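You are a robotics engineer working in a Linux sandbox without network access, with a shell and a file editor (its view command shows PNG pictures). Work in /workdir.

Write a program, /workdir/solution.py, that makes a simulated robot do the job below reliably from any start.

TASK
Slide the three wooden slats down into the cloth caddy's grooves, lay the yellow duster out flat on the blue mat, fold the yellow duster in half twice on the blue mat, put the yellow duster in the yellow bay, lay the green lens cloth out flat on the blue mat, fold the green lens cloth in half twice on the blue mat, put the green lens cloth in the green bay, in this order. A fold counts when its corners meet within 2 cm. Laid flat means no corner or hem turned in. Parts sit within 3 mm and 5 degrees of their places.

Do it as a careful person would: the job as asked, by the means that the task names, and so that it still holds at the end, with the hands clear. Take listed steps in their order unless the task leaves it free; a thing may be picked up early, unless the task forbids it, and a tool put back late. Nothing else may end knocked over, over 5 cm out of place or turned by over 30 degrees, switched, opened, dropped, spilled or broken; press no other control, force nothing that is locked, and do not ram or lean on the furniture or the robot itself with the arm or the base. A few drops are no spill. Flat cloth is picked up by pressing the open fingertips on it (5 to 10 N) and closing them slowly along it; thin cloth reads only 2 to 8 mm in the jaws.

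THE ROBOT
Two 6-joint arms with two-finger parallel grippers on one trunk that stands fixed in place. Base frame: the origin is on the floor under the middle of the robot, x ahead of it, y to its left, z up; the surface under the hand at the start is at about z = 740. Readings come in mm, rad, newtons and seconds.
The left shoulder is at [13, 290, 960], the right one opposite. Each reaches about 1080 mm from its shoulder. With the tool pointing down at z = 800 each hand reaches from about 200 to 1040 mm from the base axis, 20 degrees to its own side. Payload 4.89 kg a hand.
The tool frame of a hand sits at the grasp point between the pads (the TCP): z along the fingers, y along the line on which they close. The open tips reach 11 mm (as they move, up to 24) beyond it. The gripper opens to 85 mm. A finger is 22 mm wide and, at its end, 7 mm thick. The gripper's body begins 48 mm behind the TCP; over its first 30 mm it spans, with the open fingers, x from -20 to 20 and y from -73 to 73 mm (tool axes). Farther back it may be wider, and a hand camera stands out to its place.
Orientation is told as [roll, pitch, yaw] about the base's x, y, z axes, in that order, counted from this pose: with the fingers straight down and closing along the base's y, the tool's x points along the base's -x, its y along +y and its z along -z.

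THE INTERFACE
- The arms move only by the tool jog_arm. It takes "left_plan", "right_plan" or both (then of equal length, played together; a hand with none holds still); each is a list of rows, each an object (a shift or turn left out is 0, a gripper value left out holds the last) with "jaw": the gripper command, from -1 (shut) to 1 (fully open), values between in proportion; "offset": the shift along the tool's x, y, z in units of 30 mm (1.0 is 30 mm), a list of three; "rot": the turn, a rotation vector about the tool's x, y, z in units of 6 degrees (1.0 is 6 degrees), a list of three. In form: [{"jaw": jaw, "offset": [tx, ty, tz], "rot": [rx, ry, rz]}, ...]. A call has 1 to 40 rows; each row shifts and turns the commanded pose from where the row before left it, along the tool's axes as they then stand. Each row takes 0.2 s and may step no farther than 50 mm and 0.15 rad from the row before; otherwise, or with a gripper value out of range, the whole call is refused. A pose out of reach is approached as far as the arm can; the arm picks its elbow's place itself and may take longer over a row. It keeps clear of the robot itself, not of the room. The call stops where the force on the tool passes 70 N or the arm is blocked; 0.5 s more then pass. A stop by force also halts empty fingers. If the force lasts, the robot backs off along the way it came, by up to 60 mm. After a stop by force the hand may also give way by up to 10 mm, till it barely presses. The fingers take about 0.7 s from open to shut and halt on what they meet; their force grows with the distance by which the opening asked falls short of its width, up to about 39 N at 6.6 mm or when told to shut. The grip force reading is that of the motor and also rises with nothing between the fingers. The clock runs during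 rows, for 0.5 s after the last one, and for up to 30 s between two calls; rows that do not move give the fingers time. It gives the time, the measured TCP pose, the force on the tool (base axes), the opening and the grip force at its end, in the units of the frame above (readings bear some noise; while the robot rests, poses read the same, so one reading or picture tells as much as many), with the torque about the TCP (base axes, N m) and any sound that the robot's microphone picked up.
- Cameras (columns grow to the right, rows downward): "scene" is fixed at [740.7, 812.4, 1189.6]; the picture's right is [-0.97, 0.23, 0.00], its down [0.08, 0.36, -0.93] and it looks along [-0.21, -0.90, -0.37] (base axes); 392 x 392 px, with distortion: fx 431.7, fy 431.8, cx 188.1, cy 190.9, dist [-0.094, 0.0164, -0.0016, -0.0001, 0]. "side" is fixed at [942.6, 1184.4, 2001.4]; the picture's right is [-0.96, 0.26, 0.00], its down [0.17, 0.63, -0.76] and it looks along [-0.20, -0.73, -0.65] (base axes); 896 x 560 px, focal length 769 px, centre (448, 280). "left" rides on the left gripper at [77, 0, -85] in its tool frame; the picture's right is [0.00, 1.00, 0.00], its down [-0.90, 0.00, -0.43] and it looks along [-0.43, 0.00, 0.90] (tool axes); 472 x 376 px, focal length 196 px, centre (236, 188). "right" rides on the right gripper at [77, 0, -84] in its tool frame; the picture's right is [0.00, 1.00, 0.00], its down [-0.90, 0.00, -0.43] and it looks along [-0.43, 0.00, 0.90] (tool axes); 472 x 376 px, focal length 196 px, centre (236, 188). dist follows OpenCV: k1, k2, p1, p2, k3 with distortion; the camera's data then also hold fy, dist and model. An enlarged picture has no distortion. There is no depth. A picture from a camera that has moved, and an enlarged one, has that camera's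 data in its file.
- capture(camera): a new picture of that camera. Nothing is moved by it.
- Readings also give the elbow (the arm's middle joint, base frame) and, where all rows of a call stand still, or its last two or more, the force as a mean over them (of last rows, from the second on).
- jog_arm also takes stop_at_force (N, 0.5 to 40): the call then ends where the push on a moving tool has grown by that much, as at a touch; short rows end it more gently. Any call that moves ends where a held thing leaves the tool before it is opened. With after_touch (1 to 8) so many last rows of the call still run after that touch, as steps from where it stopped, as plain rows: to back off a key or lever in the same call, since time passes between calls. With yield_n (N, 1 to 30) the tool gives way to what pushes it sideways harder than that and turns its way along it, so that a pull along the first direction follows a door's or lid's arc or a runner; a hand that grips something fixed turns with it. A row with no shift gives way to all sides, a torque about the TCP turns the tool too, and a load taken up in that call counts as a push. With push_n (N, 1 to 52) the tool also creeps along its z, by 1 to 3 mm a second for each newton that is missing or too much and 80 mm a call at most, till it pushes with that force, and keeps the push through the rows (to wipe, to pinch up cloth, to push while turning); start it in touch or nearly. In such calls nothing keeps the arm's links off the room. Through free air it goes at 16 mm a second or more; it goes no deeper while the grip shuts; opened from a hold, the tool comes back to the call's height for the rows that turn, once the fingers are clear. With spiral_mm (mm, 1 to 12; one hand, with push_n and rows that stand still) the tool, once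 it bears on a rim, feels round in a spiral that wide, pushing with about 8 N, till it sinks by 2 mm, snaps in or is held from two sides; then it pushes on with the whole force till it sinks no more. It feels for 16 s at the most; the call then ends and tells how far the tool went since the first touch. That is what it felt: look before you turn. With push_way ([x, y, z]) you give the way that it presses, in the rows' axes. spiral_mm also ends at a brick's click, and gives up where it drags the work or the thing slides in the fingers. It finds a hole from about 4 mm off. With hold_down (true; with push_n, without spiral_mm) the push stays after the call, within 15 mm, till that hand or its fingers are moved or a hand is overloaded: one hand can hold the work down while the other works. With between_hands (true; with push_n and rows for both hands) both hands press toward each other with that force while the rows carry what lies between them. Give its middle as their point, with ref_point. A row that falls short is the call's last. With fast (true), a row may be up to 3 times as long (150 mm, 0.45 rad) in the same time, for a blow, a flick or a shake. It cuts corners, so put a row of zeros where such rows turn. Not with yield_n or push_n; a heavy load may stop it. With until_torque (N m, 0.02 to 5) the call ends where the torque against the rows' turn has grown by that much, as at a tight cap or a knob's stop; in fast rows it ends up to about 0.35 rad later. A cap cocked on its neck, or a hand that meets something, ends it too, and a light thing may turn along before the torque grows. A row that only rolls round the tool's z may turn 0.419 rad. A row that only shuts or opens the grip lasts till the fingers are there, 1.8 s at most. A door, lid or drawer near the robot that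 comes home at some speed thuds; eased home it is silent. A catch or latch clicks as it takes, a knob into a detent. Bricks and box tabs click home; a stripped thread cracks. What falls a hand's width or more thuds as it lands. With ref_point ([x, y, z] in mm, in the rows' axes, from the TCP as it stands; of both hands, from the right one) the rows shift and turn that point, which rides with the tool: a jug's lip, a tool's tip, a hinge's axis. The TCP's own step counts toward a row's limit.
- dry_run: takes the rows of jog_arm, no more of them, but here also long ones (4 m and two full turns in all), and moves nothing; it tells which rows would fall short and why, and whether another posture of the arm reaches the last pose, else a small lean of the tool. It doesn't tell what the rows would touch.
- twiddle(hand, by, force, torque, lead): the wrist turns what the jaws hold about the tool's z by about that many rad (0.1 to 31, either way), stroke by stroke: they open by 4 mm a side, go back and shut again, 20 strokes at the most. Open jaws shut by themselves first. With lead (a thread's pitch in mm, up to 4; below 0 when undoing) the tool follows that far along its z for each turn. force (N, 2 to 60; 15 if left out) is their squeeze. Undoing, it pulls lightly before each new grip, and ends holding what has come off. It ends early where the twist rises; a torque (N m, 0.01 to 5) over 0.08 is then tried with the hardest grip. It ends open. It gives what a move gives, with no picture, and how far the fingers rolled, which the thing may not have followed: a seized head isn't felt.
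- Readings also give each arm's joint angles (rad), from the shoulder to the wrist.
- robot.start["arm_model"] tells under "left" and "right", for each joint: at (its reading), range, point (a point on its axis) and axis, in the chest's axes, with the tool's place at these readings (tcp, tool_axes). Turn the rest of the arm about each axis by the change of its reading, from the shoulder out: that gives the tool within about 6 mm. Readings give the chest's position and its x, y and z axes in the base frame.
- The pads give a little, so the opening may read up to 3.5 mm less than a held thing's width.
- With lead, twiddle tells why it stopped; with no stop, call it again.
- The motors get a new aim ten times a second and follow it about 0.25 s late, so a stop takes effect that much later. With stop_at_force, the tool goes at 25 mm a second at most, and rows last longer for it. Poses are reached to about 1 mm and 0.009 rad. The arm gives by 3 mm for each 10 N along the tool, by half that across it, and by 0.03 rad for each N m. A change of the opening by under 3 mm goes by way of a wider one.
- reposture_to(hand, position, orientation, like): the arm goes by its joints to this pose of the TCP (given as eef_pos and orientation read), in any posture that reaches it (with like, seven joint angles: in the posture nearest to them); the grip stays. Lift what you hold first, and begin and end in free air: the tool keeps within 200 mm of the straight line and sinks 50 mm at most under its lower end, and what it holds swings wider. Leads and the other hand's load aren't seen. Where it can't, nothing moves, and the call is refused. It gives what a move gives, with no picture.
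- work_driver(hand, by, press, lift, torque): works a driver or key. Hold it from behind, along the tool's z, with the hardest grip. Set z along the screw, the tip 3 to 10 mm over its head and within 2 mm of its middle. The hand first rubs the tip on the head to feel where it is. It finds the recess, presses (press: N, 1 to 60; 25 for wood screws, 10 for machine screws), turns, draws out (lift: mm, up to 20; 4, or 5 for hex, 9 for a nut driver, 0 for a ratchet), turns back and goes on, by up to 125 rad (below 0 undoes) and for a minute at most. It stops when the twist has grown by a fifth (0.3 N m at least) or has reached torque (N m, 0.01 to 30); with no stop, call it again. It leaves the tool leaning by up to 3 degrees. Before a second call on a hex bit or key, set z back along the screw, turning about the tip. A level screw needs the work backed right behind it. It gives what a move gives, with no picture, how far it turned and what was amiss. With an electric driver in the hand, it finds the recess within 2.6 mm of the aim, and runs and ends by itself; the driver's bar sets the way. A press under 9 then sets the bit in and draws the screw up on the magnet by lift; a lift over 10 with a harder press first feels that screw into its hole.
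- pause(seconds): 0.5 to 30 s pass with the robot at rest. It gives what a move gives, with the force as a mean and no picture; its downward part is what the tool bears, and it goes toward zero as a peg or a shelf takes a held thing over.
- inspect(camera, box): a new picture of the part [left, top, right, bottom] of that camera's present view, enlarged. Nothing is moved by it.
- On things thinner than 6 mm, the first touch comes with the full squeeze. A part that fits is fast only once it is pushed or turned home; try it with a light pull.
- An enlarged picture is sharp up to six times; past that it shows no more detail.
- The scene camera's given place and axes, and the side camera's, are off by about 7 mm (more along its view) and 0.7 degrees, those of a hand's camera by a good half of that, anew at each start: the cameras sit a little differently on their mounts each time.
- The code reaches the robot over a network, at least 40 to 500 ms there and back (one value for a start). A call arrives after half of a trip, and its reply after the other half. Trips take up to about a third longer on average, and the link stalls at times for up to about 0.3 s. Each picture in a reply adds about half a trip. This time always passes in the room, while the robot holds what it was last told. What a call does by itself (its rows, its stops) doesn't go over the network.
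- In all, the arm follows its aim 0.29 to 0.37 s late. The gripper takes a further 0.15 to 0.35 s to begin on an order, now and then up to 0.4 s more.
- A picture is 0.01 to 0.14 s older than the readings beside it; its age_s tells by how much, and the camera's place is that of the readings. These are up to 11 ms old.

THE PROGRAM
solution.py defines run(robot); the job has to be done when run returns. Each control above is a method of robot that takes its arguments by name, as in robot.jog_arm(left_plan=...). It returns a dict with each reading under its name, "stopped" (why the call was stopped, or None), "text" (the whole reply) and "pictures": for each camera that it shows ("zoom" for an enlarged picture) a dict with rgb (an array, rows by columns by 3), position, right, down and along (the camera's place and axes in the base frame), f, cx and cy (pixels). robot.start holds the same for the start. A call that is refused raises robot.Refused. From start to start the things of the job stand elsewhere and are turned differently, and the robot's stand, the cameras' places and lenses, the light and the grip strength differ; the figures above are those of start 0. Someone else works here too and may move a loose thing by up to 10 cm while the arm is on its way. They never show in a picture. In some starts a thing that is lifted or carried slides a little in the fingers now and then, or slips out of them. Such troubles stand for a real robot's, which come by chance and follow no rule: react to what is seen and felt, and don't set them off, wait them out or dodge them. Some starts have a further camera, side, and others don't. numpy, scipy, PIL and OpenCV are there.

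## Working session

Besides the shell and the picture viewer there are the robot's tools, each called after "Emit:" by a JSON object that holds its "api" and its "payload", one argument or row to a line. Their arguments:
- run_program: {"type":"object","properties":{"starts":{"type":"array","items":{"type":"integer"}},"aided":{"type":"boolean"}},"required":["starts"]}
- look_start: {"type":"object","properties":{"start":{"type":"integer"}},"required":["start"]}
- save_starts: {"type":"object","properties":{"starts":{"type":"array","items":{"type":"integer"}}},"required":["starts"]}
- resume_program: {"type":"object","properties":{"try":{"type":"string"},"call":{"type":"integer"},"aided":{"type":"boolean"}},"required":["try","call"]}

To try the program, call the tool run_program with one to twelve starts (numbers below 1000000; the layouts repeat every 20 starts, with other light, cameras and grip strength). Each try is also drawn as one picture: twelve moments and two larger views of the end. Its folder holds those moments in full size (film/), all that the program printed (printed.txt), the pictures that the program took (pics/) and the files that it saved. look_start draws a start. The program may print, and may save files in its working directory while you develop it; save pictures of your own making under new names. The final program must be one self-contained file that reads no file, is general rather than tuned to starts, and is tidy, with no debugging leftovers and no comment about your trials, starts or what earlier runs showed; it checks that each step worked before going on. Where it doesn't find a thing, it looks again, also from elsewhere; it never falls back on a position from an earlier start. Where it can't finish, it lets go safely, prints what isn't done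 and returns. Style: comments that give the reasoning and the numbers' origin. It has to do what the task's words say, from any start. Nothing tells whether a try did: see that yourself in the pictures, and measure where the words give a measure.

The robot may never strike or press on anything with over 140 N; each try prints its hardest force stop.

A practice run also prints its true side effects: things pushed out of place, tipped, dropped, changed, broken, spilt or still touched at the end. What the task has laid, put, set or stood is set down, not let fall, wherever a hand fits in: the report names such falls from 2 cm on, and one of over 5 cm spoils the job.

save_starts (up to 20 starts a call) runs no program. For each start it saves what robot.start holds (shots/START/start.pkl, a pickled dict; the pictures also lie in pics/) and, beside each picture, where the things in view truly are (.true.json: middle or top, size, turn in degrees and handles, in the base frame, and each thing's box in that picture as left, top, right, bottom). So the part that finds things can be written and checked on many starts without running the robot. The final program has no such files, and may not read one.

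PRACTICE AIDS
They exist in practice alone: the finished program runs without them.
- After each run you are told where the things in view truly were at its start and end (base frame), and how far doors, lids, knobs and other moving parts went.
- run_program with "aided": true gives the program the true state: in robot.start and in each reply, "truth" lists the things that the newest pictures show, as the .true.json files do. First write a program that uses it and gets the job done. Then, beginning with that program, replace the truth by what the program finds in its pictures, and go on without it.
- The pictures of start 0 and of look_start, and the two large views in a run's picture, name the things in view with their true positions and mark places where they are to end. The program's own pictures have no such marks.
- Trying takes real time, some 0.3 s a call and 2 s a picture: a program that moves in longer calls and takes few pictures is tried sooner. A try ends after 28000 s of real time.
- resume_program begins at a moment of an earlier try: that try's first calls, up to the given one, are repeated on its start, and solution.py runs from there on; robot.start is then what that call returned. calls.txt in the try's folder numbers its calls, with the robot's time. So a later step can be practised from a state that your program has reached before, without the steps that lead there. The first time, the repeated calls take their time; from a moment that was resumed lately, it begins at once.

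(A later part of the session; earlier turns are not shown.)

```bash
cd /workdir; cat src/a_base.py src/b_vision.py src/c_things.py
```

```text
"""Fits three slats into a caddy, then lays out, folds twice and stows two cloths.

All seeing is done with the hand cameras, which are trued up on the caddy's liners. Lengths are in
mm and angles in rad, in the base frame.
"""
import itertools
import math
import re

import cv2
import numpy as np
from scipy import ndimage, optimize
from scipy.spatial.transform import Rotation

HANDS = ("left", "right")
DOWN = np.diag([-1.0, 1.0, -1.0])   # tool axes at orientation [0, 0, 0]
UP = np.array([0.0, 0.0, 1.0])
ROW_S = 0.2                         # a row's duration
FULL_OPEN = 85.0
SLIPPED = "left the tool"           # how the robot tells that a held thing is gone


class Trouble(Exception):
    """A step that can't be finished; the message says what is wrong."""


def unit(v):
    v = np.asarray(v, float)
    return v / max(np.linalg.norm(v), 1e-9)


def norm(v):
    return float(np.linalg.norm(v))


def at(xy, z):
    return np.array([xy[0], xy[1], z], float)


def heading(v):
    return math.atan2(v[1], v[0])


def way(angle):
    return np.array([math.cos(angle), math.sin(angle)])


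def left_of(v):
    return np.array([-v[1], v[0]])


def wrap(angle, period=2 * math.pi):
    return (angle + period / 2) % period - period / 2


def turn(rotvec):
    return Rotation.from_rotvec(rotvec).as_matrix()


def rotvec_between(a, b):
    """The turn from axes a to axes b, in a's own axes."""
    return Rotation.from_matrix(a.T @ b).as_rotvec()


def tool_axes(yaw=0.0, lean=(0.0, 0.0)):
    """Fingers down, turned by yaw; the wrist then leans over toward `lean`
    (a level vector whose length is the angle)."""
    return turn([-lean[1], lean[0], 0.0]) @ turn([0.0, 0.0, yaw]) @ DOWN


def tip_length(opening):
    """How far the fingertips reach beyond the TCP: they swing on an arc, from
    11 mm when open to 24 mm when shut (the robot's description)."""
    return 24.0 - 13.0 * (opening / FULL_OPEN) ** 2.2


SHUT_TIP = tip_length(0.0)
HALF_FINGER = 11.0
# A finger's shape, read off the hand's picture: height over the tip, half width, thickness.
FINGER_SHAPE = np.array([(0, 11, 8), (15, 11, 8), (30, 11, 8), (38, 12, 13), (45, 20, 27), (52, 20, 32), (70, 20, 45)])


def on_tips(point, axes):
    """The pose in which the shut fingertips rest at `point`; leaning, they stand on a corner."""
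    return Pose(point + UP * (HALF_FINGER * abs(axes[2, 0]) + 7 * abs(axes[2, 1])) - SHUT_TIP * axes[:, 2], axes)


class Pose:
    def __init__(self, p, axes):
        self.p = np.array(p, float)
        self.axes = np.array(axes, float)

    def moved(self, shift):
        return Pose(self.p + shift, self.axes)

    def backed(self, distance):
        return self.moved(-distance * self.axes[:, 2])

    def raised(self, dz):
        return self.moved(UP * dz)

    def at_height(self, z):
        return Pose(at(self.p, z), self.axes)

    def toward(self, other, s):
        return Pose(self.p + s * (other.p - self.p),
                    self.axes @ turn(s * rotvec_between(self.axes, other.axes)))


class Rig:
    """The robot behind absolute poses: keeps the commanded pose of each hand
    and turns paths into rows."""

    def __init__(self, robot):
        self.robot = robot
        self.reading = robot.start
        self.aim = {h: self.measured(h) for h in HANDS}
        self.gap = dict.fromkeys(HANDS, FULL_OPEN)
        self.row = 0                # the row in which the last stopped move ended
        self.mount = {h: np.zeros(6) for h in HANDS}
        self.balance = {h: np.ones(3) for h in HANDS}

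    def call(self, control, **arguments):
        try:
            return getattr(self.robot, control)(**arguments)
        except self.robot.Refused as refusal:
            self.aim = {h: self.measured(h) for h in HANDS}
            raise Trouble(f"{control} was refused: {refusal}") from None

    def measured(self, hand):
        r = self.reading
        return Pose(r[hand + "_eef_pos"],
                    Rotation.from_euler("xyz", r[hand + "_orientation"]).as_matrix() @ DOWN)

    def opening(self, hand):
        return self.reading[hand + "_opening"]

    def force(self, hand):
        r = self.reading
        return np.array(r.get(hand + "_mean force", r[hand + "_wrist_force"]), float)

    def play(self, poses, gaps=None, **options):
        """Runs through one pose (and jaw gap) per row and hand. Returns why it stopped, or None."""
        gaps = gaps or {}
        count = max(len(v) for v in list(poses.values()) + list(gaps.values()))
        for first in range(0, count, 40):
            plans = {}
            for hand in set(poses) | set(gaps):
                rows = []
                for i in range(first, min(first + 40, count)):
                    row, now = {}, self.aim[hand]
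                    if hand in poses:
                        nxt = poses[hand][min(i, len(poses[hand]) - 1)]
                        row["offset"] = (now.axes.T @ (nxt.p - now.p) / 30.0).tolist()
                        row["rot"] = (rotvec_between(now.axes, nxt.axes) / math.radians(6)).tolist()
                        self.aim[hand] = nxt
                    if hand in gaps:
                        self.gap[hand] = gaps[hand][min(i, len(gaps[hand]) - 1)]
                        row["jaw"] = float(np.clip(2 * self.gap[hand] / FULL_OPEN - 1, -1, 1))
                    rows.append(row)
                plans[hand + "_plan"] = rows
            self.reading = self.call("jog_arm", **plans, **options)
            trace(self, plans, options)  #dev
            stopped = self.reading["stopped"]
            if not stopped and "out of reach" in self.reading["text"]:
                stopped = "a pose was out of reach"
            if stopped or "push_n" in options:
                self.aim.update({h: self.measured(h) for h in set(poses) | set(gaps)})
            if stopped:
                row = re.search(r"stopped in row (\d+)", self.reading["text"])
                self.row = first + (int(row.group(1)) if row else len(rows)) - 1
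                self.gap.update({h: g[min(self.row, len(g) - 1)] for h, g in gaps.items()})
                return stopped
        return None

    def move(self, goals, speed=200.0, gaps=None, still=0, **options):
        """Each hand in `goals` goes through its list of poses, the hands keeping in step.
        The last rows slow down, since the arm misses its aim in proportion to its speed.
        If a held thing slips, the move goes on; the opening tells of it afterward."""
        paths = {h: [self.aim[h]] + (g if isinstance(g, list) else [g]) for h, g in goals.items()}
        legs = len(next(iter(paths.values()))) - 1
        step = min(speed * ROW_S, 48.0)     # a row may go 50 mm and turn 0.15 rad
        cost = [max(max(norm(p[i + 1].p - p[i].p) / step,
                        norm(rotvec_between(p[i].axes, p[i + 1].axes)) / 0.145, 1e-6)
                    for p in paths.values()) for i in range(legs)]
        marks = np.concatenate([[0.0], np.cumsum(cost)])
        ease = [0.4, 0.15] if step > 12 else []
        steps = np.array([1.0] * max(1, math.ceil(marks[-1] - sum(ease))) + ease)
        along = np.interp(np.cumsum(steps) / steps.sum() * marks[-1], marks, np.arange(legs + 1))
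        legs_at = np.minimum(along.astype(int), legs - 1)
        poses = {h: [p[k].toward(p[k + 1], s - k) for k, s in zip(legs_at, along)] + [p[-1]] * still
                 for h, p in paths.items()}
        stopped = self.play(poses, {h: [g] for h, g in (gaps or {}).items()}, **options)
        if stopped and SLIPPED in stopped:
            return self.move({h: p[min(self.row, len(p) - 1):] for h, p in poses.items()}, speed, gaps, **options)
        return stopped

    def jaws(self, gaps):
        return self.play({}, {h: [g] for h, g in gaps.items()})

    def settle(self, goals, within=1.0, tries=3):
        """Takes out what the hands are off by, in free air."""
        for _ in range(tries):
            off = [h for h, g in goals.items()
                   if norm(self.measured(h).p - g.p) > within
                   or norm(rotvec_between(self.measured(h).axes, g.axes)) > 0.005 * within]
            if not off:
                return
            for h in off:
                self.aim[h] = self.measured(h)
            self.move({h: goals[h] for h in off}, speed=40)

    def look(self, hand, box=None, fingers=False):
        """A picture of that hand's camera: the part `box` enlarged, or the whole width of it,
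        with or without the rows that show the fingers."""
        if box is None:
            picture = self.call("capture", camera=hand)["pictures"][hand]
        else:
            picture = self.call("inspect", camera=hand, box=list(box))["pictures"]["zoom"]
        return View(picture, self.mount[hand], box is None and not fingers, self.balance[hand])


# ---------------------------------------------------------------- seeing

FREE_ROWS = 204                     # above this row a hand's picture never shows its fingers
MIDDLE_BOX = (108, 0, 364, FREE_ROWS)   # that band's middle, in the picture's own proportions
UNSEEN, MAT, YELLOW, GREEN, WOOD, WHITE, OTHER = range(7)


def chroma(rgb):
    """log(R/G) and log(B/G): a shadow hardly changes them."""
    rgb = np.asarray(rgb, np.float32) + 3.0
    return np.log(rgb[..., 0] / rgb[..., 1]), np.log(rgb[..., 2] / rgb[..., 1])


def colour_classes(rgb):
    """Limits lie halfway between the clusters of (log R/G, log B/G), which a colour cast
    shifts by about 0.1: mat (-0.3, 0.15), yellow (0.23, -1.0 to -1.6), green (-0.55, -0.5),
    wood (0.35, -0.4), white (0.05, -0.13)."""
    u, v = chroma(rgb)
    label = np.full(u.shape, OTHER, np.uint8)
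    label[(np.abs(u - 0.02) < 0.14) & (v < 0.03) & (v > -0.45) & (rgb.max(axis=-1) > 60)] = WHITE
    label[(u < -0.06) & (v - u > 0.12) & (v > -0.2)] = MAT
    label[(u > 0.16) & (u < 0.7) & (v < -0.15) & (v < -0.55 * u)] = WOOD
    label[(u > -0.1) & (v < -0.4) & (v < -0.2 - 2.1 * u)] = YELLOW
    label[(u < -0.22) & (v < -0.2)] = GREEN
    return label


class View:
    """A hand camera's picture. `mount` is how the camera really sits against its given place:
    a shift (mm) and a turn (rad) in the camera's own axes."""

    def __init__(self, picture, mount, crop, balance=(1, 1, 1)):
        rgb = picture["rgb"][:FREE_ROWS] if crop else picture["rgb"]
        self.rgb = cv2.GaussianBlur(rgb.astype(np.float32), (0, 0), 0.6) * np.float32(balance)
        self.f, self.cx, self.cy = picture["f"], picture["cx"], picture["cy"]
        self.given_place = np.array(picture["position"], float)
        axes = np.array([picture["right"], picture["down"], picture["along"]], float).T
        self.given_axes = Rotation.from_matrix(axes).as_matrix()
        self.remount(mount)

    def remount(self, mount):
        self.place = self.given_place + self.given_axes @ mount[:3]
        self.axes = self.given_axes @ turn(mount[3:])

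    def project(self, points):
        """Array indices (column, row); a pixel's middle is half a pixel past its index."""
        local = (np.asarray(points, float) - self.place) @ self.axes
        depth = np.maximum(local[..., 2], 1e-3)
        return np.stack([self.cx - 0.5 + self.f * local[..., 0] / depth,
                         self.cy - 0.5 + self.f * local[..., 1] / depth], axis=-1)

    def rays(self, pixels):
        pixels = np.asarray(pixels, float)
        local = np.stack([(pixels[..., 0] + 0.5 - self.cx) / self.f,
                          (pixels[..., 1] + 0.5 - self.cy) / self.f,
                          np.ones(pixels.shape[:-1])], axis=-1)
        return local @ self.axes.T

    def on_level(self, pixels, z):
        rays = self.rays(pixels)
        return self.place + rays * ((z - self.place[2]) / rays[..., 2])[..., None]

    def sample(self, pixels):
        """Colours at a 2-D array of pixels, and which of them lie in the picture."""
        pixels = np.asarray(pixels, np.float32)
        h, w = self.rgb.shape[:2]
        inside = ((pixels[..., 0] >= 0.5) & (pixels[..., 0] <= w - 1.5)
                  & (pixels[..., 1] >= 0.5) & (pixels[..., 1] <= h - 1.5))
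        return cv2.remap(self.rgb, pixels[..., 0], pixels[..., 1], cv2.INTER_LINEAR), inside

    def classes_at(self, points):
        rgb, inside = self.sample(self.project(points))
        return np.where(inside, colour_classes(rgb), UNSEEN).astype(np.uint8)

    def crossings(self, points, outward, reach, inner, outer):
        """Looks along `outward` through each point (3-D) for the nearest change from colour class
        `inner` to one of `outer`. Returns the points' indices and the changes' pixels."""
        steps = np.linspace(-reach, reach, 41)
        pixels = self.project(points[:, None] + steps[None, :, None] * outward[:, None])
        rgb, inside = self.sample(pixels)
        label = np.where(inside, colour_classes(rgb), UNSEEN)
        found, where = [], []
        for i in np.flatnonzero(inside[:, 20]):
            edges = np.flatnonzero(np.diff(np.r_[0, label[i] == inner, 0]))
            runs = [(a, b - 1) for a, b in zip(edges[::2], edges[1::2]) if b - a >= 4 and b <= 37]
            if not runs:
                continue
            first, last = min(runs, key=lambda run: abs(run[1] - 20))
            # The edge is where the colour is halfway between those 2.5 px to either side.
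            span = int(np.clip(round(2.5 / max(norm(pixels[i, 1] - pixels[i, 0]), 1e-6)), 2, 14))
            lo, hi = max(last - span, first), min(last + span + 1, 40)
            if label[i, hi] not in outer:
                continue
            light = rgb[i, lo:hi + 1] ** 2.2 - rgb[i, lo] ** 2.2    # blur mixes light, not grey levels
            share = light @ light[-1] / (light[-1] @ light[-1] + 1e-6)
            k = int(np.argmax(share >= 0.5))
            if k == 0:
                continue
            s = (0.5 - share[k - 1]) / (share[k] - share[k - 1])
            found.append(i)
            where.append(pixels[i, lo + k - 1] + s * (pixels[i, lo + k] - pixels[i, lo + k - 1]))
        return np.array(found, int), np.array(where, float).reshape(-1, 2)


class Grid:
    """A level patch of the table as an image: rows run along x, columns along y."""

    def __init__(self, low, high, cell):
        self.low, self.cell = np.array(low, float), float(cell)
        self.shape = tuple(np.ceil((np.array(high) - self.low) / cell).astype(int))

    @classmethod
    def around(cls, middle, half, cell):
        return cls(np.array(middle[:2]) - half, np.array(middle[:2]) + half, cell)

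    def points(self, z):
        i, j = np.indices(self.shape)
        return np.stack([self.low[0] + i * self.cell, self.low[1] + j * self.cell,
                         np.full(self.shape, float(z))], axis=-1)

    def xy(self, index):
        return self.low + np.asarray(index, float) * self.cell

    def index(self, xy):
        return (np.asarray(xy, float) - self.low) / self.cell

    def value(self, image, xy):
        i = np.rint(self.index(xy)).astype(int)
        return image[np.clip(i[..., 0], 0, self.shape[0] - 1), np.clip(i[..., 1], 0, self.shape[1] - 1)]

    def classes(self, views, z):
        """Each cell's colour class at height z, from the view that looks down on it most steeply."""
        points = self.points(z)
        label = np.zeros(self.shape, np.uint8)
        best = np.full(self.shape, np.inf)
        for view in views:
            seen = view.classes_at(points)
            slant = np.hypot(*(points[..., :2] - view.place[:2]).transpose(2, 0, 1)) / (view.place[2] - z)
            better = (seen != UNSEEN) & (slant < best)
            label[better], best[better] = seen[better], slant[better]
        return label

    def blobs(self, mask, least):
        """The mask's connected parts of at least `least` mm^2, largest first."""
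        parts, count = ndimage.label(mask)
        areas = ndimage.sum(mask, parts, np.arange(1, count + 1)) * self.cell ** 2
        return [parts == k + 1 for k in np.argsort(-areas) if areas[k] >= least]

    def box(self, mask):
        """The smallest rectangle round a mask: middle, long side, short side, the long side's heading."""
        (x, y), (a, b), degrees = cv2.minAreaRect(self.xy(np.argwhere(mask)).astype(np.float32))
        angle = math.radians(degrees) + (0 if a >= b else math.pi / 2)
        return np.array([x, y]), max(a, b) + self.cell, min(a, b) + self.cell, wrap(angle, math.pi)


def opened(mask, cells):
    return cv2.morphologyEx(mask.astype(np.uint8), cv2.MORPH_OPEN,
                            cv2.getStructuringElement(cv2.MORPH_ELLIPSE, (cells, cells))) > 0


def closed(mask, cells):
    return cv2.morphologyEx(mask.astype(np.uint8), cv2.MORPH_CLOSE,
                            cv2.getStructuringElement(cv2.MORPH_ELLIPSE, (cells, cells))) > 0


def grown(mask, cells):
    return ndimage.distance_transform_edt(~mask) <= cells


# ---------------------------------------------------------------- mat, caddy and slats

TABLE_Z = 740.0                     # from the robot's description
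# The caddy and the slats, as measured on the things themselves (mm).
CADDY_LONG, CADDY_WIDE, CADDY_HIGH, CADDY_FLOOR = 398.0, 188.0, 40.0, 4.0
BAY_PITCH, BAY, LINER = 188.0, 176.0, 160.0     # groove to groove; side of a bay; side of its coloured liner
SLAT_LONG, SLAT_THICK, SLAT_HIGH = 179.0, 12.0, 46.0
FLOOR_Z, RIM_Z = TABLE_Z + CADDY_FLOOR, TABLE_Z + CADDY_HIGH
WHOLE_TABLE = Grid((100, -800), (1100, 900), 3.0)


class Mat:
    def __init__(self, middle, long, wide, angle):
        self.middle, self.long, self.wide = middle, long, wide
        self.along = way(angle) * np.sign(way(angle)[1])    # toward the robot's left
        self.across = -left_of(self.along)                  # away from the robot

    def room(self, xy):
        """How far points lie inside the mat's edge."""
        d = np.asarray(xy)[..., :2] - self.middle
        return np.minimum(self.long / 2 - np.abs(d @ self.along), self.wide / 2 - np.abs(d @ self.across))


class Caddy:
    def __init__(self, middle, angle):
        self.middle, self.angle = np.array(middle, float), float(angle)
        self.along = way(angle)                 # from the yellow bay to the green one
        self.across = left_of(self.along)

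    def bay(self, colour):
        return self.middle + self.along * BAY_PITCH / 2 * (1 if colour == GREEN else -1)

    def groove(self, k):
        """The middle of the pair of grooves k = -1, 0 or 1."""
        return self.middle + self.along * BAY_PITCH * k

    def distance(self, xy):
        """How far points lie outside the caddy (below 0 inside)."""
        d = np.asarray(xy)[..., :2] - self.middle
        return np.maximum(np.abs(d @ self.along) - CADDY_LONG / 2, np.abs(d @ self.across) - CADDY_WIDE / 2)


def find_mat(views):
    parts = WHOLE_TABLE.blobs(opened(WHOLE_TABLE.classes(views, TABLE_Z) == MAT, 3), 30000)
    return Mat(*WHOLE_TABLE.box(np.any(parts, axis=0))) if parts else None


def find_caddy(views, mat):
    """A yellow and a green patch, one bay apart, with white between and beside them."""
    grid = WHOLE_TABLE
    label = grid.classes(views, FLOOR_Z)
    on_mat = mat.room(grid.points(0)) > -40
    patches = {c: [grid.box(b)[0] for b in grid.blobs(opened((label == c) & on_mat, 5), 0.4 * LINER ** 2)]
               for c in (YELLOW, GREEN)}
    for yellow in patches[YELLOW]:
        for green in patches[GREEN]:
            if abs(norm(green - yellow) - BAY_PITCH) < 25:
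                return Caddy((yellow + green) / 2, heading(green - yellow))
    return None


def liner_edges(caddy, view, reach, colours):
    """Pixels on the liners' straight edges, each with its edge's outward normal and distance
    in the caddy's own axes."""
    axes = np.array([caddy.along, caddy.across])
    pixels, lines = [], []
    for colour in colours:
        centre = axes @ (caddy.bay(colour) - caddy.middle)
        for normal in np.array([(1, 0), (-1, 0), (0, 1), (0, -1)], float):
            local = centre + normal * LINER / 2 + np.outer(np.linspace(-62, 62, 17), left_of(normal))
            points = np.c_[caddy.middle + local @ axes, np.full(len(local), FLOOR_Z)]
            # A wall or a slat hides the edge next to it from a camera that is beyond it.
            toward = view.place - points
            rise = (toward[:, :2] @ (normal @ axes)) / toward[:, 2] * (CADDY_HIGH + 6)
            points = points[rise < 4.0]
            if len(points):
                outward = np.tile(at(normal @ axes, 0), (len(points), 1))
                _, found = view.crossings(points, outward, reach, colour, (WHITE, WOOD, OTHER))
                pixels.extend(found)
                lines.extend([(*normal, centre @ normal + LINER / 2)] * len(found))
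    return np.array(pixels).reshape(-1, 2), np.array(lines).reshape(-1, 3)


def fit_caddy(caddy, views, mount, free_caddy=True, free_mount=False, colours=(YELLOW, GREEN)):
    """Fits the caddy's place, or the camera's seat on its mount, or both, to the liners' edges.
    Returns the caddy, the mount and the edges' scatter in mm (inf if too few were seen)."""
    free = np.array([free_caddy] * 3 + [free_mount] * 6)
    scale = np.array([1, 1, 0.01, 1, 1, 1, 0.004, 0.004, 0.004])
    state = np.r_[caddy.middle, caddy.angle, mount]

    def apply(values):
        state[free] = values * scale[free]
        for view in views:
            view.remount(state[3:])
        return Caddy(state[:2], state[2])

    def misfit(values, edges):
        now = apply(values)
        axes = np.array([now.along, now.across])
        off = [np.sum((view.on_level(pixels, FLOOR_Z)[:, :2] - now.middle) @ axes.T * lines[:, :2], axis=1)
               - lines[:, 2] for view, (pixels, lines) in zip(views, edges)]
        # The mount is off by some 4 mm and 0.4 degrees: a weak pull toward the given one.
        return np.concatenate(off + [0.3 * state[3:] / np.array([4, 4, 4, 0.007, 0.007, 0.007])])

    for reach in (18.0, 8.0, 5.0):
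        caddy = apply(state[free] / scale[free])
        edges = [liner_edges(caddy, view, reach, colours) for view in views]
        lines = np.concatenate([e[1] for e in edges])
        if len(lines) < 24 or np.abs(lines[:, :2]).sum(axis=0).min() < 6:
            return caddy, state[3:].copy(), math.inf
        result = optimize.least_squares(misfit, state[free] / scale[free], args=(edges,),
                                        loss="cauchy", f_scale=reach / 14)
        caddy = apply(result.x)
    return caddy, state[3:].copy(), 1.48 * float(np.median(np.abs(result.fun[:-6])))
```

```bash
cd /workdir; cat src/d_arms.py src/e_site.py src/f_slat_sight.py
```

```text
# ---------------------------------------------------------------- the arms in the room

# Link sizes in mm, from robot.start["arm_model"]; the two arms are mirror images.
ARM_FOOT = {"left": np.array([60.0, 420.0, 960.0]), "right": np.array([60.0, -420.0, 960.0])}
SIDE = {"left": 1.0, "right": -1.0}
UPPER_ARM, FOREARM, WRIST_ASIDE, WRIST_OUT, WRIST_TO_TCP = 425.0, 392.0, 134.0, 100.0, 242.0
ROLL_LIMIT = 2.85                   # the last joint ends at 2.97 rad
ARM_ROOM = 35.0                     # kept between the arms in free moves
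SAFE_Z = 900.0                      # a hand at this height passes over all that is on the table
FREE_SPEED = 240.0                  # about the most that plain rows allow


def other(hand):
    return "right" if hand == "left" else "left"


class Posture:
    """Where an arm's links are when its tool has a given pose (elbow up)."""

    def __init__(self, hand, pose):
        foot, z = ARM_FOOT[hand], pose.axes[:, 2]
        wrist = pose.p - WRIST_TO_TCP * z
        d = (wrist - foot)[:2]
        self.heading = heading(d) + SIDE[hand] * math.asin(min(WRIST_ASIDE / max(norm(d), 1.0), 1.0))
        ahead = at(way(self.heading), 0)
        left = at(left_of(ahead), 0)
        outward = SIDE[hand] * left
        link = unit(np.cross(z, left))
        knuckle = wrist - WRIST_OUT * link + (WRIST_ASIDE - 7) * outward
        forward, height = (knuckle - foot) @ ahead, knuckle[2] - foot[2]
        span = math.hypot(forward, height)
        bend = math.acos(np.clip((span ** 2 + UPPER_ARM ** 2 - FOREARM ** 2) / (2 * span * UPPER_ARM), -1, 1))
        rise = math.atan2(height, forward) + bend
        elbow = foot + UPPER_ARM * (math.cos(rise) * ahead + math.sin(rise) * UP)
        self.roll = math.atan2(np.cross(link, pose.axes[:, 0]) @ z, -link @ pose.axes[:, 0])
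        # Nearly stretched the arm follows badly; folded up, the hand meets the upper arm.
        # Lower than the shoulders, the wrist must also stay ahead of the beam that carries them.
        self.spare = min(UPPER_ARM + FOREARM - 12 - span, forward - (150 if height < 120 else 110),
                         max(min(knuckle[0], wrist[0]) - 225, min(knuckle[2], wrist[2]) - 1000))
        camera = pose.p + pose.axes @ np.array([85.0, 0.0, -100.0])
        fingers = 45 * pose.axes[:, 1]
        self.capsules = [(foot - 138 * outward, elbow - 138 * outward, 62), (elbow - 150 * outward, elbow + 10 * outward, 62),
                         (elbow, knuckle, 48), (knuckle + 15 * outward, wrist - WRIST_OUT * link, 48),
                         (wrist - (WRIST_OUT + 15) * link, wrist, 46), (wrist - 20 * z, pose.p - 95 * z, 46),
                         (camera, pose.p + pose.axes @ np.array([-45.0, 0.0, -130.0]), 30),
                         (pose.p - 65 * z - fingers, pose.p - 65 * z + fingers, 24), (pose.p - 60 * z, pose.p + 15 * z, 16)]

    def balls(self):
        s = np.linspace(0, 1, 9)[:, None]
        return (np.concatenate([a + s * (b - a) for a, b, _ in self.capsules]),
                np.repeat([r for _, _, r in self.capsules], len(s)))

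    def gap_to(self, second):
        (p, r), (q, s) = self.balls(), second.balls()
        return float(np.min(np.linalg.norm(p[:, None] - q[None], axis=2) - r[:, None] - s[None]))


class Arms(Rig):
    """Free moves that keep off the wall, the other arm and the wrist's end stop."""

    def __init__(self, robot):
        super().__init__(robot)
        self.mat = None

    def wall_gap(self, posture):
        """A wall rises some 35 mm beyond the mat's right end: the arms stay over the mat."""
        if self.mat is None:
            return math.inf
        points, radii = posture.balls()
        return float(np.min((points[:, :2] - self.mat.middle) @ self.mat.along - radii)) + self.mat.long / 2 + 10

    def can(self, hand, *poses):
        postures = [Posture(hand, pose) for pose in poses]
        return all(p.spare > 0 and abs(p.roll) < ROLL_LIMIT and self.wall_gap(p) > 0 for p in postures)

    def rest_poses(self, hand):
        places = ((430, 480, 1080), (330, 560, 1180)) if hand == "left" else (
            (430, -310, 1080), (330, -340, 1200), (720, -340, 1120))
        poses = [Pose(p, tool_axes()) for p in places]
        return [pose for pose in poses if self.can(hand, pose)] or poses[:1]

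    def best_rest(self, idle, poses):
        """Where the idle hand can wait while the other goes through these poses, and the room left."""
        postures = [Posture(other(idle), pose) for pose in poses]
        rooms = [(rest, min(Posture(idle, rest).gap_to(p) for p in postures)) for rest in self.rest_poses(idle)]
        return max(rooms, key=lambda pair: min(pair[1], 2 * ARM_ROOM))

    def route(self, hand, goal, over):
        """Up to the height `over`, across and down, rolling the way that the wrist allows and
        bowing outward where the straight way would fold the arm up too far."""
        start = self.aim[hand]
        first = start.at_height(max(start.p[2], over))
        last = goal.at_height(max(goal.p[2], over))
        middle = first.toward(last, 0.5)
        rolls = [Posture(hand, pose).roll for pose in (first, last)]
        if abs(rolls[1] - rolls[0]) > 2.0 or norm(rotvec_between(first.axes, last.axes)) > 2.0:
            middle.axes = middle.axes @ turn([0, 0, Posture(hand, middle).roll - sum(rolls) / 2])
        middle = max((middle.moved((bow, 0, 0)) for bow in (0, 60, 120)), key=lambda pose: min(
            0, *(Posture(hand, pose.toward(end, s)).spare for end in (first, last) for s in (0, 0.5))))
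        return [first, middle, last, goal]

    def route_gap(self, routes):
        paths = {h: [self.aim[h]] + routes.get(h, [self.aim[h]] * 4) for h in HANDS}
        return min(Posture("left", paths["left"][i].toward(paths["left"][i + 1], s))
                   .gap_to(Posture("right", paths["right"][i].toward(paths["right"][i + 1], s)))
                   for i in range(4) for s in (0.33, 0.67, 1.0))

    def go_home(self):
        """Each hand goes back to its own side, first the one that has more room to do so."""
        routes = {h: self.route(h, self.rest_poses(h)[0], SAFE_Z) for h in HANDS}
        for hand in sorted(HANDS, key=lambda h: -self.route_gap({h: routes[h]})):
            if self.move({hand: routes[hand]}) and self.aim[hand].p[2] > SAFE_Z - 40:
                self.reading = self.call("reposture_to", hand=hand, position=routes[hand][-1].p.tolist(),
                                         orientation=[0.0, 0.0, 0.0], like=list(self.robot.start[hand + "_joint angles"]))
                self.aim[hand] = self.measured(hand)

    def travel(self, goals, over=SAFE_Z, gaps=None, still=0, aside=False, later=()):
        """Takes hands through free air. A hand that has no goal makes room if it is in the way, or
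        if `aside` asks for that; it then also keeps clear of the other hand's `later` poses."""
        for attempt in range(3):
            routes = {h: self.route(h, g, over) for h, g in goals.items()}
            if len(goals) == 1 and (aside or self.route_gap(routes) < ARM_ROOM):
                hand, = goals
                idle = other(hand)
                routes[idle] = self.route(idle, self.best_rest(idle, routes[hand] + list(later))[0], SAFE_Z)
                if self.route_gap(routes) < ARM_ROOM:
                    self.move({idle: routes.pop(idle)}, speed=FREE_SPEED)
            elif attempt == 0 and self.route_gap(routes) < 0:
                self.go_home()
                continue
            stopped = self.move(routes, speed=FREE_SPEED, gaps=gaps, still=still)
            if not stopped or all(norm(self.aim[h].p - g.p) < 4 for h, g in goals.items()):
                return
            note("TRAVEL STOPPED", stopped)  #dev
            self.go_home()
        raise Trouble("a free move was stopped: " + stopped)

    def view_pose(self, hand, target, height, yaws=(0.0,), aslant=(0.0, 0.0)):
        """A pose from which the point `target` is in the middle of the band that the fingers
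        leave free. That middle lies 6 degrees ahead of the tool's z; the camera sits 77 mm
        behind the TCP and 85 mm above it. What is too far or too near is looked at aslant."""
        homeward = unit(ARM_FOOT[hand][:2] - target[:2])
        for slant, yaw, toward in itertools.product((0.0, 0.15, 0.3, 0.45, 0.6), yaws,
                                                    (homeward, -homeward, np.array([0.0, -SIDE[hand]]))):
            axes = tool_axes(yaw, aslant + slant * toward)
            ray = axes @ np.array([-0.105, 0.0, 1.0])
            pose = Pose(target + ray * height / ray[2] - axes @ np.array([77.0, 0.0, -85.0]), axes)
            if self.can(hand, pose):
                return pose
        return None

    def look_at(self, target, height, hands=HANDS, box=MIDDLE_BOX, **manner):
        """A view of `target` by the nearest of these hands that can get one."""
        for hand in sorted(hands, key=lambda h: norm((target - ARM_FOOT[h])[:2])):
            pose = self.view_pose(hand, target, height, **manner)
            if pose is not None:
                self.travel({hand: pose}, still=1, aside=True)
                return self.look(hand, box)
        raise Trouble("no hand can look there")

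    def clear_hands(self):
        """Lowers whatever is still held till it touches down, lets go and takes both hands away."""
        full = [h for h in HANDS if self.gap[h] == 0 and self.opening(h) > 0.6]
        if full:
            self.move({h: self.aim[h].at_height(TABLE_Z + SHUT_TIP) for h in full}, speed=25, stop_at_force=5)
            self.jaws({h: min(self.opening(h) + 20, FULL_OPEN) for h in full})
        self.go_home()


# ---------------------------------------------------------------- the work place

class Site:
    """Finds the mat and the caddy, and trues the hand cameras up on the caddy's liners."""

    def __init__(self, arms):
        self.arms = arms
        self.mat = self.caddy = None
        self.views = {h: [] for h in HANDS}

    def all_views(self):
        return self.views["left"] + self.views["right"]

    def survey(self, height=1120.0):
        """Both hands look down on the table from near and from far."""
        self.views = {h: [] for h in HANDS}
        rows = (400.0, 690.0) if self.mat is None else (self.mat.middle[0] - 90, min(self.mat.middle[0] + 130, 740))
        for x in rows:
            self.arms.travel({h: Pose((x, 200 * SIDE[h], height), tool_axes()) for h in HANDS},
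                             gaps=dict.fromkeys(HANDS, FULL_OPEN), still=1)
            for hand in HANDS:
                self.views[hand].append(self.arms.look(hand))
        return self.all_views()

    def locate(self):
        for height in (1120.0, 1200.0, 1050.0):
            views = self.survey(height)
            self.mat = self.arms.mat = find_mat(views)
            self.caddy = self.mat and find_caddy(views, self.mat)
            if self.caddy is not None and self.calibrate():
                self.mat = self.arms.mat = find_mat(views) or self.mat
                return
        raise Trouble("the mat with the caddy wasn't found")

    def calibrate(self):
        """Views from opposite sides part the camera's offset from the caddy's place; views from
        its two ends part the camera's twist from the caddy's."""
        arms, quarter = self.arms, math.pi / 2
        views = {h: list(self.views[h]) for h in HANDS}
        spots = {"left": ((0, -quarter, 290), (-60, 0, 380)),
                 "right": ((90, quarter, 240), (-90, quarter, 240), (0, 0, 400), (-90, -quarter, 240), (90, -quarter, 240))}
        for hand in HANDS:
            for along, yaw, height in spots[hand]:
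                pose = arms.view_pose(hand, at(self.caddy.middle + along * self.caddy.along, FLOOR_Z), height, (yaw,))
                if pose is not None:
                    arms.travel({hand: pose}, still=2)
                    views[hand].append(arms.look(hand))
        for hand in ("right", "left"):
            caddy, mount, scatter = fit_caddy(self.caddy, views[hand], arms.mount[hand], hand == "right", True)
            note("calibrated", hand, caddy.middle, round(math.degrees(caddy.angle), 2), mount[:3], np.degrees(mount[3:]), round(scatter, 2))  #dev
            # Six times the stated error of a mount can only be a false fit.
            if scatter > 0.8 or norm(mount[:3]) > 25 or norm(mount[3:]) > 0.04:
                return False
            self.caddy, arms.mount[hand] = caddy, mount
            # The floor between the liners is the white that takes out each camera's colour cast.
            strip = np.c_[caddy.middle + np.linspace(-50, 50, 21)[:, None] * caddy.across, np.full(21, FLOOR_Z)]
            whites = [rgb[inside] for rgb, inside in (v.sample(v.project(strip[None])) for v in views[hand])]
            white = np.median(np.concatenate(whites), axis=0)
            gain = np.clip(white[1] / white * np.exp([0.03, 0.0, -0.11]), 0.8, 1.25)
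            arms.balance[hand] = arms.balance[hand] * gain
            for view in views[hand]:
                view.rgb *= gain.astype(np.float32)
        return True

    def check_caddy(self, view, colours=(YELLOW, GREEN)):
        """Brings the caddy's place up to date from a view of the right hand. False if it isn't there."""
        caddy, _, scatter = fit_caddy(self.caddy, [view], self.arms.mount["right"], colours=colours)
        note("caddy", caddy.middle, round(math.degrees(caddy.angle), 2), round(scatter, 2))  #dev
        if scatter < 0.6:
            self.caddy = caddy
        return scatter < 0.6

    def see_caddy(self, place, height, colours=(YELLOW, GREEN), yaw=0.0):
        """Looks down on the spot `place` mm along the caddy and brings the caddy's place up to date
        from the liners of these colours. If it has been moved, it is sought from higher up."""
        for above in (560, 640, None):
            view = self.arms.look_at(at(self.caddy.middle + place * self.caddy.along, FLOOR_Z), height,
                                     ("right",), None, yaws=(yaw, 0.0))
            if self.check_caddy(view, colours):
                return view
            if above:
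                wide = self.arms.look_at(at(self.caddy.middle, FLOOR_Z), above, ("right",), None, yaws=(-math.pi / 2, 0.0))
                self.caddy = find_caddy([wide], self.mat) or self.caddy
        raise Trouble("the caddy wasn't found again")

    def free_map(self, *ignored):
        """How far each spot of WHOLE_TABLE is from the things of the last survey, leaving out those
        of the `ignored` colours. The mat's edge counts less and the caddy more than other things."""
        points = WHOLE_TABLE.points(TABLE_Z)
        on_mat = self.mat.room(points)
        label = WHOLE_TABLE.classes(self.all_views(), TABLE_Z)
        things = opened(~np.isin(label, (MAT, UNSEEN) + ignored), 7) & (on_mat > 15)
        things[0, 0] = True
        return np.minimum.reduce([on_mat + 25, self.caddy.distance(points) - 15,
                                  ndimage.distance_transform_edt(~things) * WHOLE_TABLE.cell])


# ---------------------------------------------------------------- seeing slats

SLAT_TOP_Z = TABLE_Z + SLAT_HIGH
SLAT_SIZE = np.array([SLAT_LONG, SLAT_THICK, SLAT_HIGH])
BOX_CORNERS = np.array(list(itertools.product((-1.0, 1.0), repeat=3)))


class Slat:
    """A slat by its top face: the middle, and axes with x along it and z out of the face."""

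    def __init__(self, middle, axes):
        self.middle, self.axes = np.array(middle, float), np.array(axes, float)
        self.centre = self.middle - self.axes[:, 2] * SLAT_HIGH / 2
        self.covered = 0.0          # the share of it that cloth hides

    @classmethod
    def standing(cls, xy, angle, floor=TABLE_Z):
        return cls(at(xy, floor + SLAT_HIGH), turn([0, 0, angle]))

    @property
    def angle(self):
        return heading(self.axes[:, 0])

    def corners(self, margin=0.0):
        return self.centre + (BOX_CORNERS * (SLAT_SIZE / 2 + margin)) @ self.axes.T

    def distance(self, points):
        return np.max(np.abs((points - self.centre) @ self.axes) - SLAT_SIZE / 2, axis=-1)

    def seen_from(self, tool):
        return Slat(tool.axes.T @ (self.middle - tool.p), tool.axes.T @ self.axes)

    def tool_for(self, place):
        """Of a slat in the tool's axes: the tool's pose that brings it to `place`."""
        axes = place.axes @ self.axes.T
        return Pose(place.middle - axes @ self.middle, axes)


def seated_slat(caddy, k):
    return Slat.standing(caddy.groove(k), heading(caddy.across), FLOOR_Z)


def find_slats(views, mat, caddy, most):
    """Standing slats outside the caddy. Seen from anywhere, a spot on a slat's outline is wood
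    at its top and at its foot; cloth may hide a part of it, the mat's blue can't show there."""
    grid = Grid.around(mat.middle, np.abs(mat.along) * mat.long / 2 + np.abs(mat.across) * mat.wide / 2 + 20, 3.0)
    wood = np.zeros(grid.shape, bool)
    refuted = np.zeros(grid.shape, bool)
    for view in views:
        top = view.classes_at(grid.points(SLAT_TOP_Z - 4))
        foot = view.classes_at(grid.points(TABLE_Z + 14))
        wood |= top == WOOD
        refuted |= ~grown(top != MAT, 1) | ~grown(foot != MAT, 1) | ~grown(top != WHITE, 1)
    xy = grid.points(0)
    refuted |= (mat.room(xy) < 14) | (caddy.distance(xy) < 2)
    # Anything wood-coloured that is much broader than a slat is something else.
    refuted |= grown(opened(wood & ~refuted, 13), 4)
    evidence = np.where(refuted, -2.0, wood.astype(float)).astype(np.float32)
    half = int(SLAT_LONG / 2 / grid.cell) + 2
    offsets = np.stack(np.indices((2 * half + 1,) * 2), axis=-1) * grid.cell - half * grid.cell
    angles = np.radians(np.arange(0, 180, 3))

    def stencil(angle, long, thick):
        inside = (np.clip((long / 2 - np.abs(offsets @ way(angle))) / grid.cell + 0.5, 0, 1)
                  * np.clip((thick / 2 - np.abs(offsets @ left_of(way(angle)))) / grid.cell + 0.5, 0, 1))
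        return (inside / inside.sum()).astype(np.float32)

    slats = []
    for _ in range(most):
        best = (0.45, None, None)   # at least this share of it must be in sight
        for angle in angles:
            score = cv2.filter2D(evidence, -1, stencil(angle, SLAT_LONG, SLAT_THICK), borderType=cv2.BORDER_REPLICATE)
            spot = np.unravel_index(np.argmax(score), score.shape)
            if score[spot] > best[0]:
                best = (score[spot], grid.xy(spot), angle)
        score, middle, angle = best
        if middle is None:
            break
        slat = Slat.standing(middle, angle)
        slat.covered = 1.0 - float(score)
        slats.append(slat)
        d = xy[..., :2] - middle
        evidence[(np.abs(d @ way(angle)) < SLAT_LONG / 2 + 3) & (np.abs(d @ left_of(way(angle))) < 14)] = -2.0
    # Those under cloth come last: drawing one out could upset its neighbour.
    return sorted(slats, key=lambda slat: slat.covered)


def fit_slat(view, slat, reaches, sure_of_ends=False):
    """Shifts and turns a slat's top face onto its edges in a view from straight above it.
    None if it isn't there."""
    start, values = slat, np.zeros(3)
    # Cloth over an end looks like that end, so on the table an end counts only against the mat.
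    beyond = (MAT, WHITE, OTHER, GREEN, YELLOW)

    def placed(v):
        return Slat(start.middle + start.axes[:, :2] @ v[:2], start.axes @ turn([0, 0, v[2] / 100]))

    def misfit(v, rays, normals):
        now = placed(v)
        up = now.axes[:, 2]
        hits = view.place + rays * (((now.middle - view.place) @ up) / (rays @ up))[:, None]
        local = ((hits - now.middle) @ now.axes)[:, :2]
        off = np.sum(local * normals, axis=1) - np.abs(normals) @ np.array([SLAT_LONG, SLAT_THICK]) / 2
        return np.r_[off, 0.01 * v]

    along = np.linspace(-0.46, 0.46, 56) * SLAT_LONG
    local = np.array([(x, s * SLAT_THICK / 2, 0, s) for s in (1, -1) for x in along]
                     + [(s * SLAT_LONG / 2, y, s, 0) for s in (1, -1) for y in np.linspace(-3, 3, 7)])
    for reach in reaches:
        slat = placed(values)
        points = slat.middle + local[:, :2] @ slat.axes[:, :2].T
        outward = local[:, 2:] @ slat.axes[:, :2].T
        rays, normals = [], []
        for chosen, span, outer in ((local[:, 2] == 0, min(reach, 9.0), beyond[:5 if sure_of_ends else 2]),
                                    (local[:, 2] != 0, 2 * reach, beyond[:5 if sure_of_ends else 3])):
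            found, pixels = view.crossings(points[chosen], outward[chosen], span, WOOD, outer)
            rays.append(view.rays(pixels))
            normals.append(local[chosen][found, 2:])
        if len(rays[0]) < 16 or len(rays[1]) < 3:
            return None
        result = optimize.least_squares(misfit, values, args=(np.concatenate(rays), np.concatenate(normals)),
                                        loss="cauchy", f_scale=reach / 10)
        values = result.x
    return placed(values) if np.median(np.abs(result.fun)) < 1.0 else None


def slat_in_groove(view, caddy, k):
    """Whether wood shows all along groove k at the height of a seated slat's top."""
    slat = seated_slat(caddy, k)
    label = view.classes_at((slat.middle + np.outer(np.linspace(-80, 80, 21), slat.axes[:, 0]))[None])
    return np.mean(label == WOOD) > 0.85


def stray_wood(view, known, mat):
    """Per pixel: 1 for wood on the mat that none of the `known` slats explains, -1 where a slat would
    surely show if it were there, and little where cloth might hide one."""
    label = colour_classes(view.rgb)
    score = np.select([label == WOOD, np.isin(label, (MAT, WHITE))], [1.0, -1.0], -0.3).astype(np.float32)
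    pixels = np.stack(np.indices(label.shape)[::-1], axis=-1)
    explained = (mat.room(view.on_level(pixels, TABLE_Z)) < 4).astype(np.uint8)
    for slat in known:
        corners = np.clip(view.project(slat.corners(4)), -9999, 9999)
        cv2.fillConvexPoly(explained, cv2.convexHull(np.rint(corners).astype(np.int32)), 1)
    score[(score > 0) & (explained > 0)] = 0
    return score


def find_fallen_slat(views, known, mat):
    """The middle and heading of a slat-sized patch of stray wood, or None."""
    grid = WHOLE_TABLE
    points = grid.points(TABLE_Z + SLAT_THICK)
    found = []
    for view in views:
        pixels = view.project(points).astype(np.float32)
        stray = cv2.remap(stray_wood(view, known, mat), pixels[..., 0], pixels[..., 1], cv2.INTER_NEAREST) > 0
        for blob in grid.blobs(closed(opened(stray, 3), 5), 0.5 * SLAT_LONG * SLAT_THICK):
            middle, long, wide, angle = grid.box(blob)
            if long < 1.3 * SLAT_LONG and wide < 1.8 * SLAT_HIGH and long > 1.8 * wide:
                found.append((abs(long - SLAT_LONG) + 0.1 * norm(middle - view.place[:2]), middle, angle))
    return min(found, key=lambda blob: blob[0])[1:] if found else None


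def fit_fallen_slat(views, near, angle, known, mat):
    """The pose in space in which a slat's outline takes in the most stray wood in all views,
    or None. The sum within an outline is that of the rows' running sums along it."""
    running = [np.cumsum(np.pad(stray_wood(view, known, mat), 2), axis=1) for view in views]
    steps = (np.arange(16, dtype=np.float32)[:, None] + 0.5) / 16

    def placed(v):
        axes = Rotation.from_euler("xyz", v[3:]).as_matrix()
        return Slat(v[:3] + axes[:, 2] * SLAT_HIGH / 2, axes)

    def outlines(slat):
        return [cv2.convexHull(view.project(slat.corners()).astype(np.float32))[:, 0] for view in views]

    def wood_within(outline, sums):
        edges = np.roll(outline, -1, axis=0) - outline
        pixels = outline[:, None] + steps * edges[:, None] + np.float32([1.5, 2.0])
        values = cv2.remap(sums, pixels[..., 0], pixels[..., 1], cv2.INTER_LINEAR, borderMode=cv2.BORDER_REPLICATE)
        return float(values.mean(axis=1) @ edges[:, 1])

    def loss(v):
        slat = placed(v)
        sunk = max(TABLE_Z - slat.corners()[:, 2].min(), 0.0)
        return 300 * sunk - sum(map(wood_within, outlines(slat), running))

    bounds = [(near[0] - 55, near[0] + 55), (near[1] - 55, near[1] + 55), (TABLE_Z + 4, TABLE_Z + 80),
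              (-0.9, 2.5), (-0.8, 0.8), (angle - 0.5, angle + 0.5)]
    best = optimize.differential_evolution(loss, bounds, popsize=10, maxiter=150, tol=0.002, polish=False, seed=0)
    slat = placed(best.x)
    share = -best.fun / sum(cv2.contourArea(outline) for outline in outlines(slat))
    note("fallen", slat.centre, np.degrees(best.x[3:]), round(share, 2), true_slats())  #dev
    keepslat(views, slat)  #dev
    return slat if share > 0.35 else None
```

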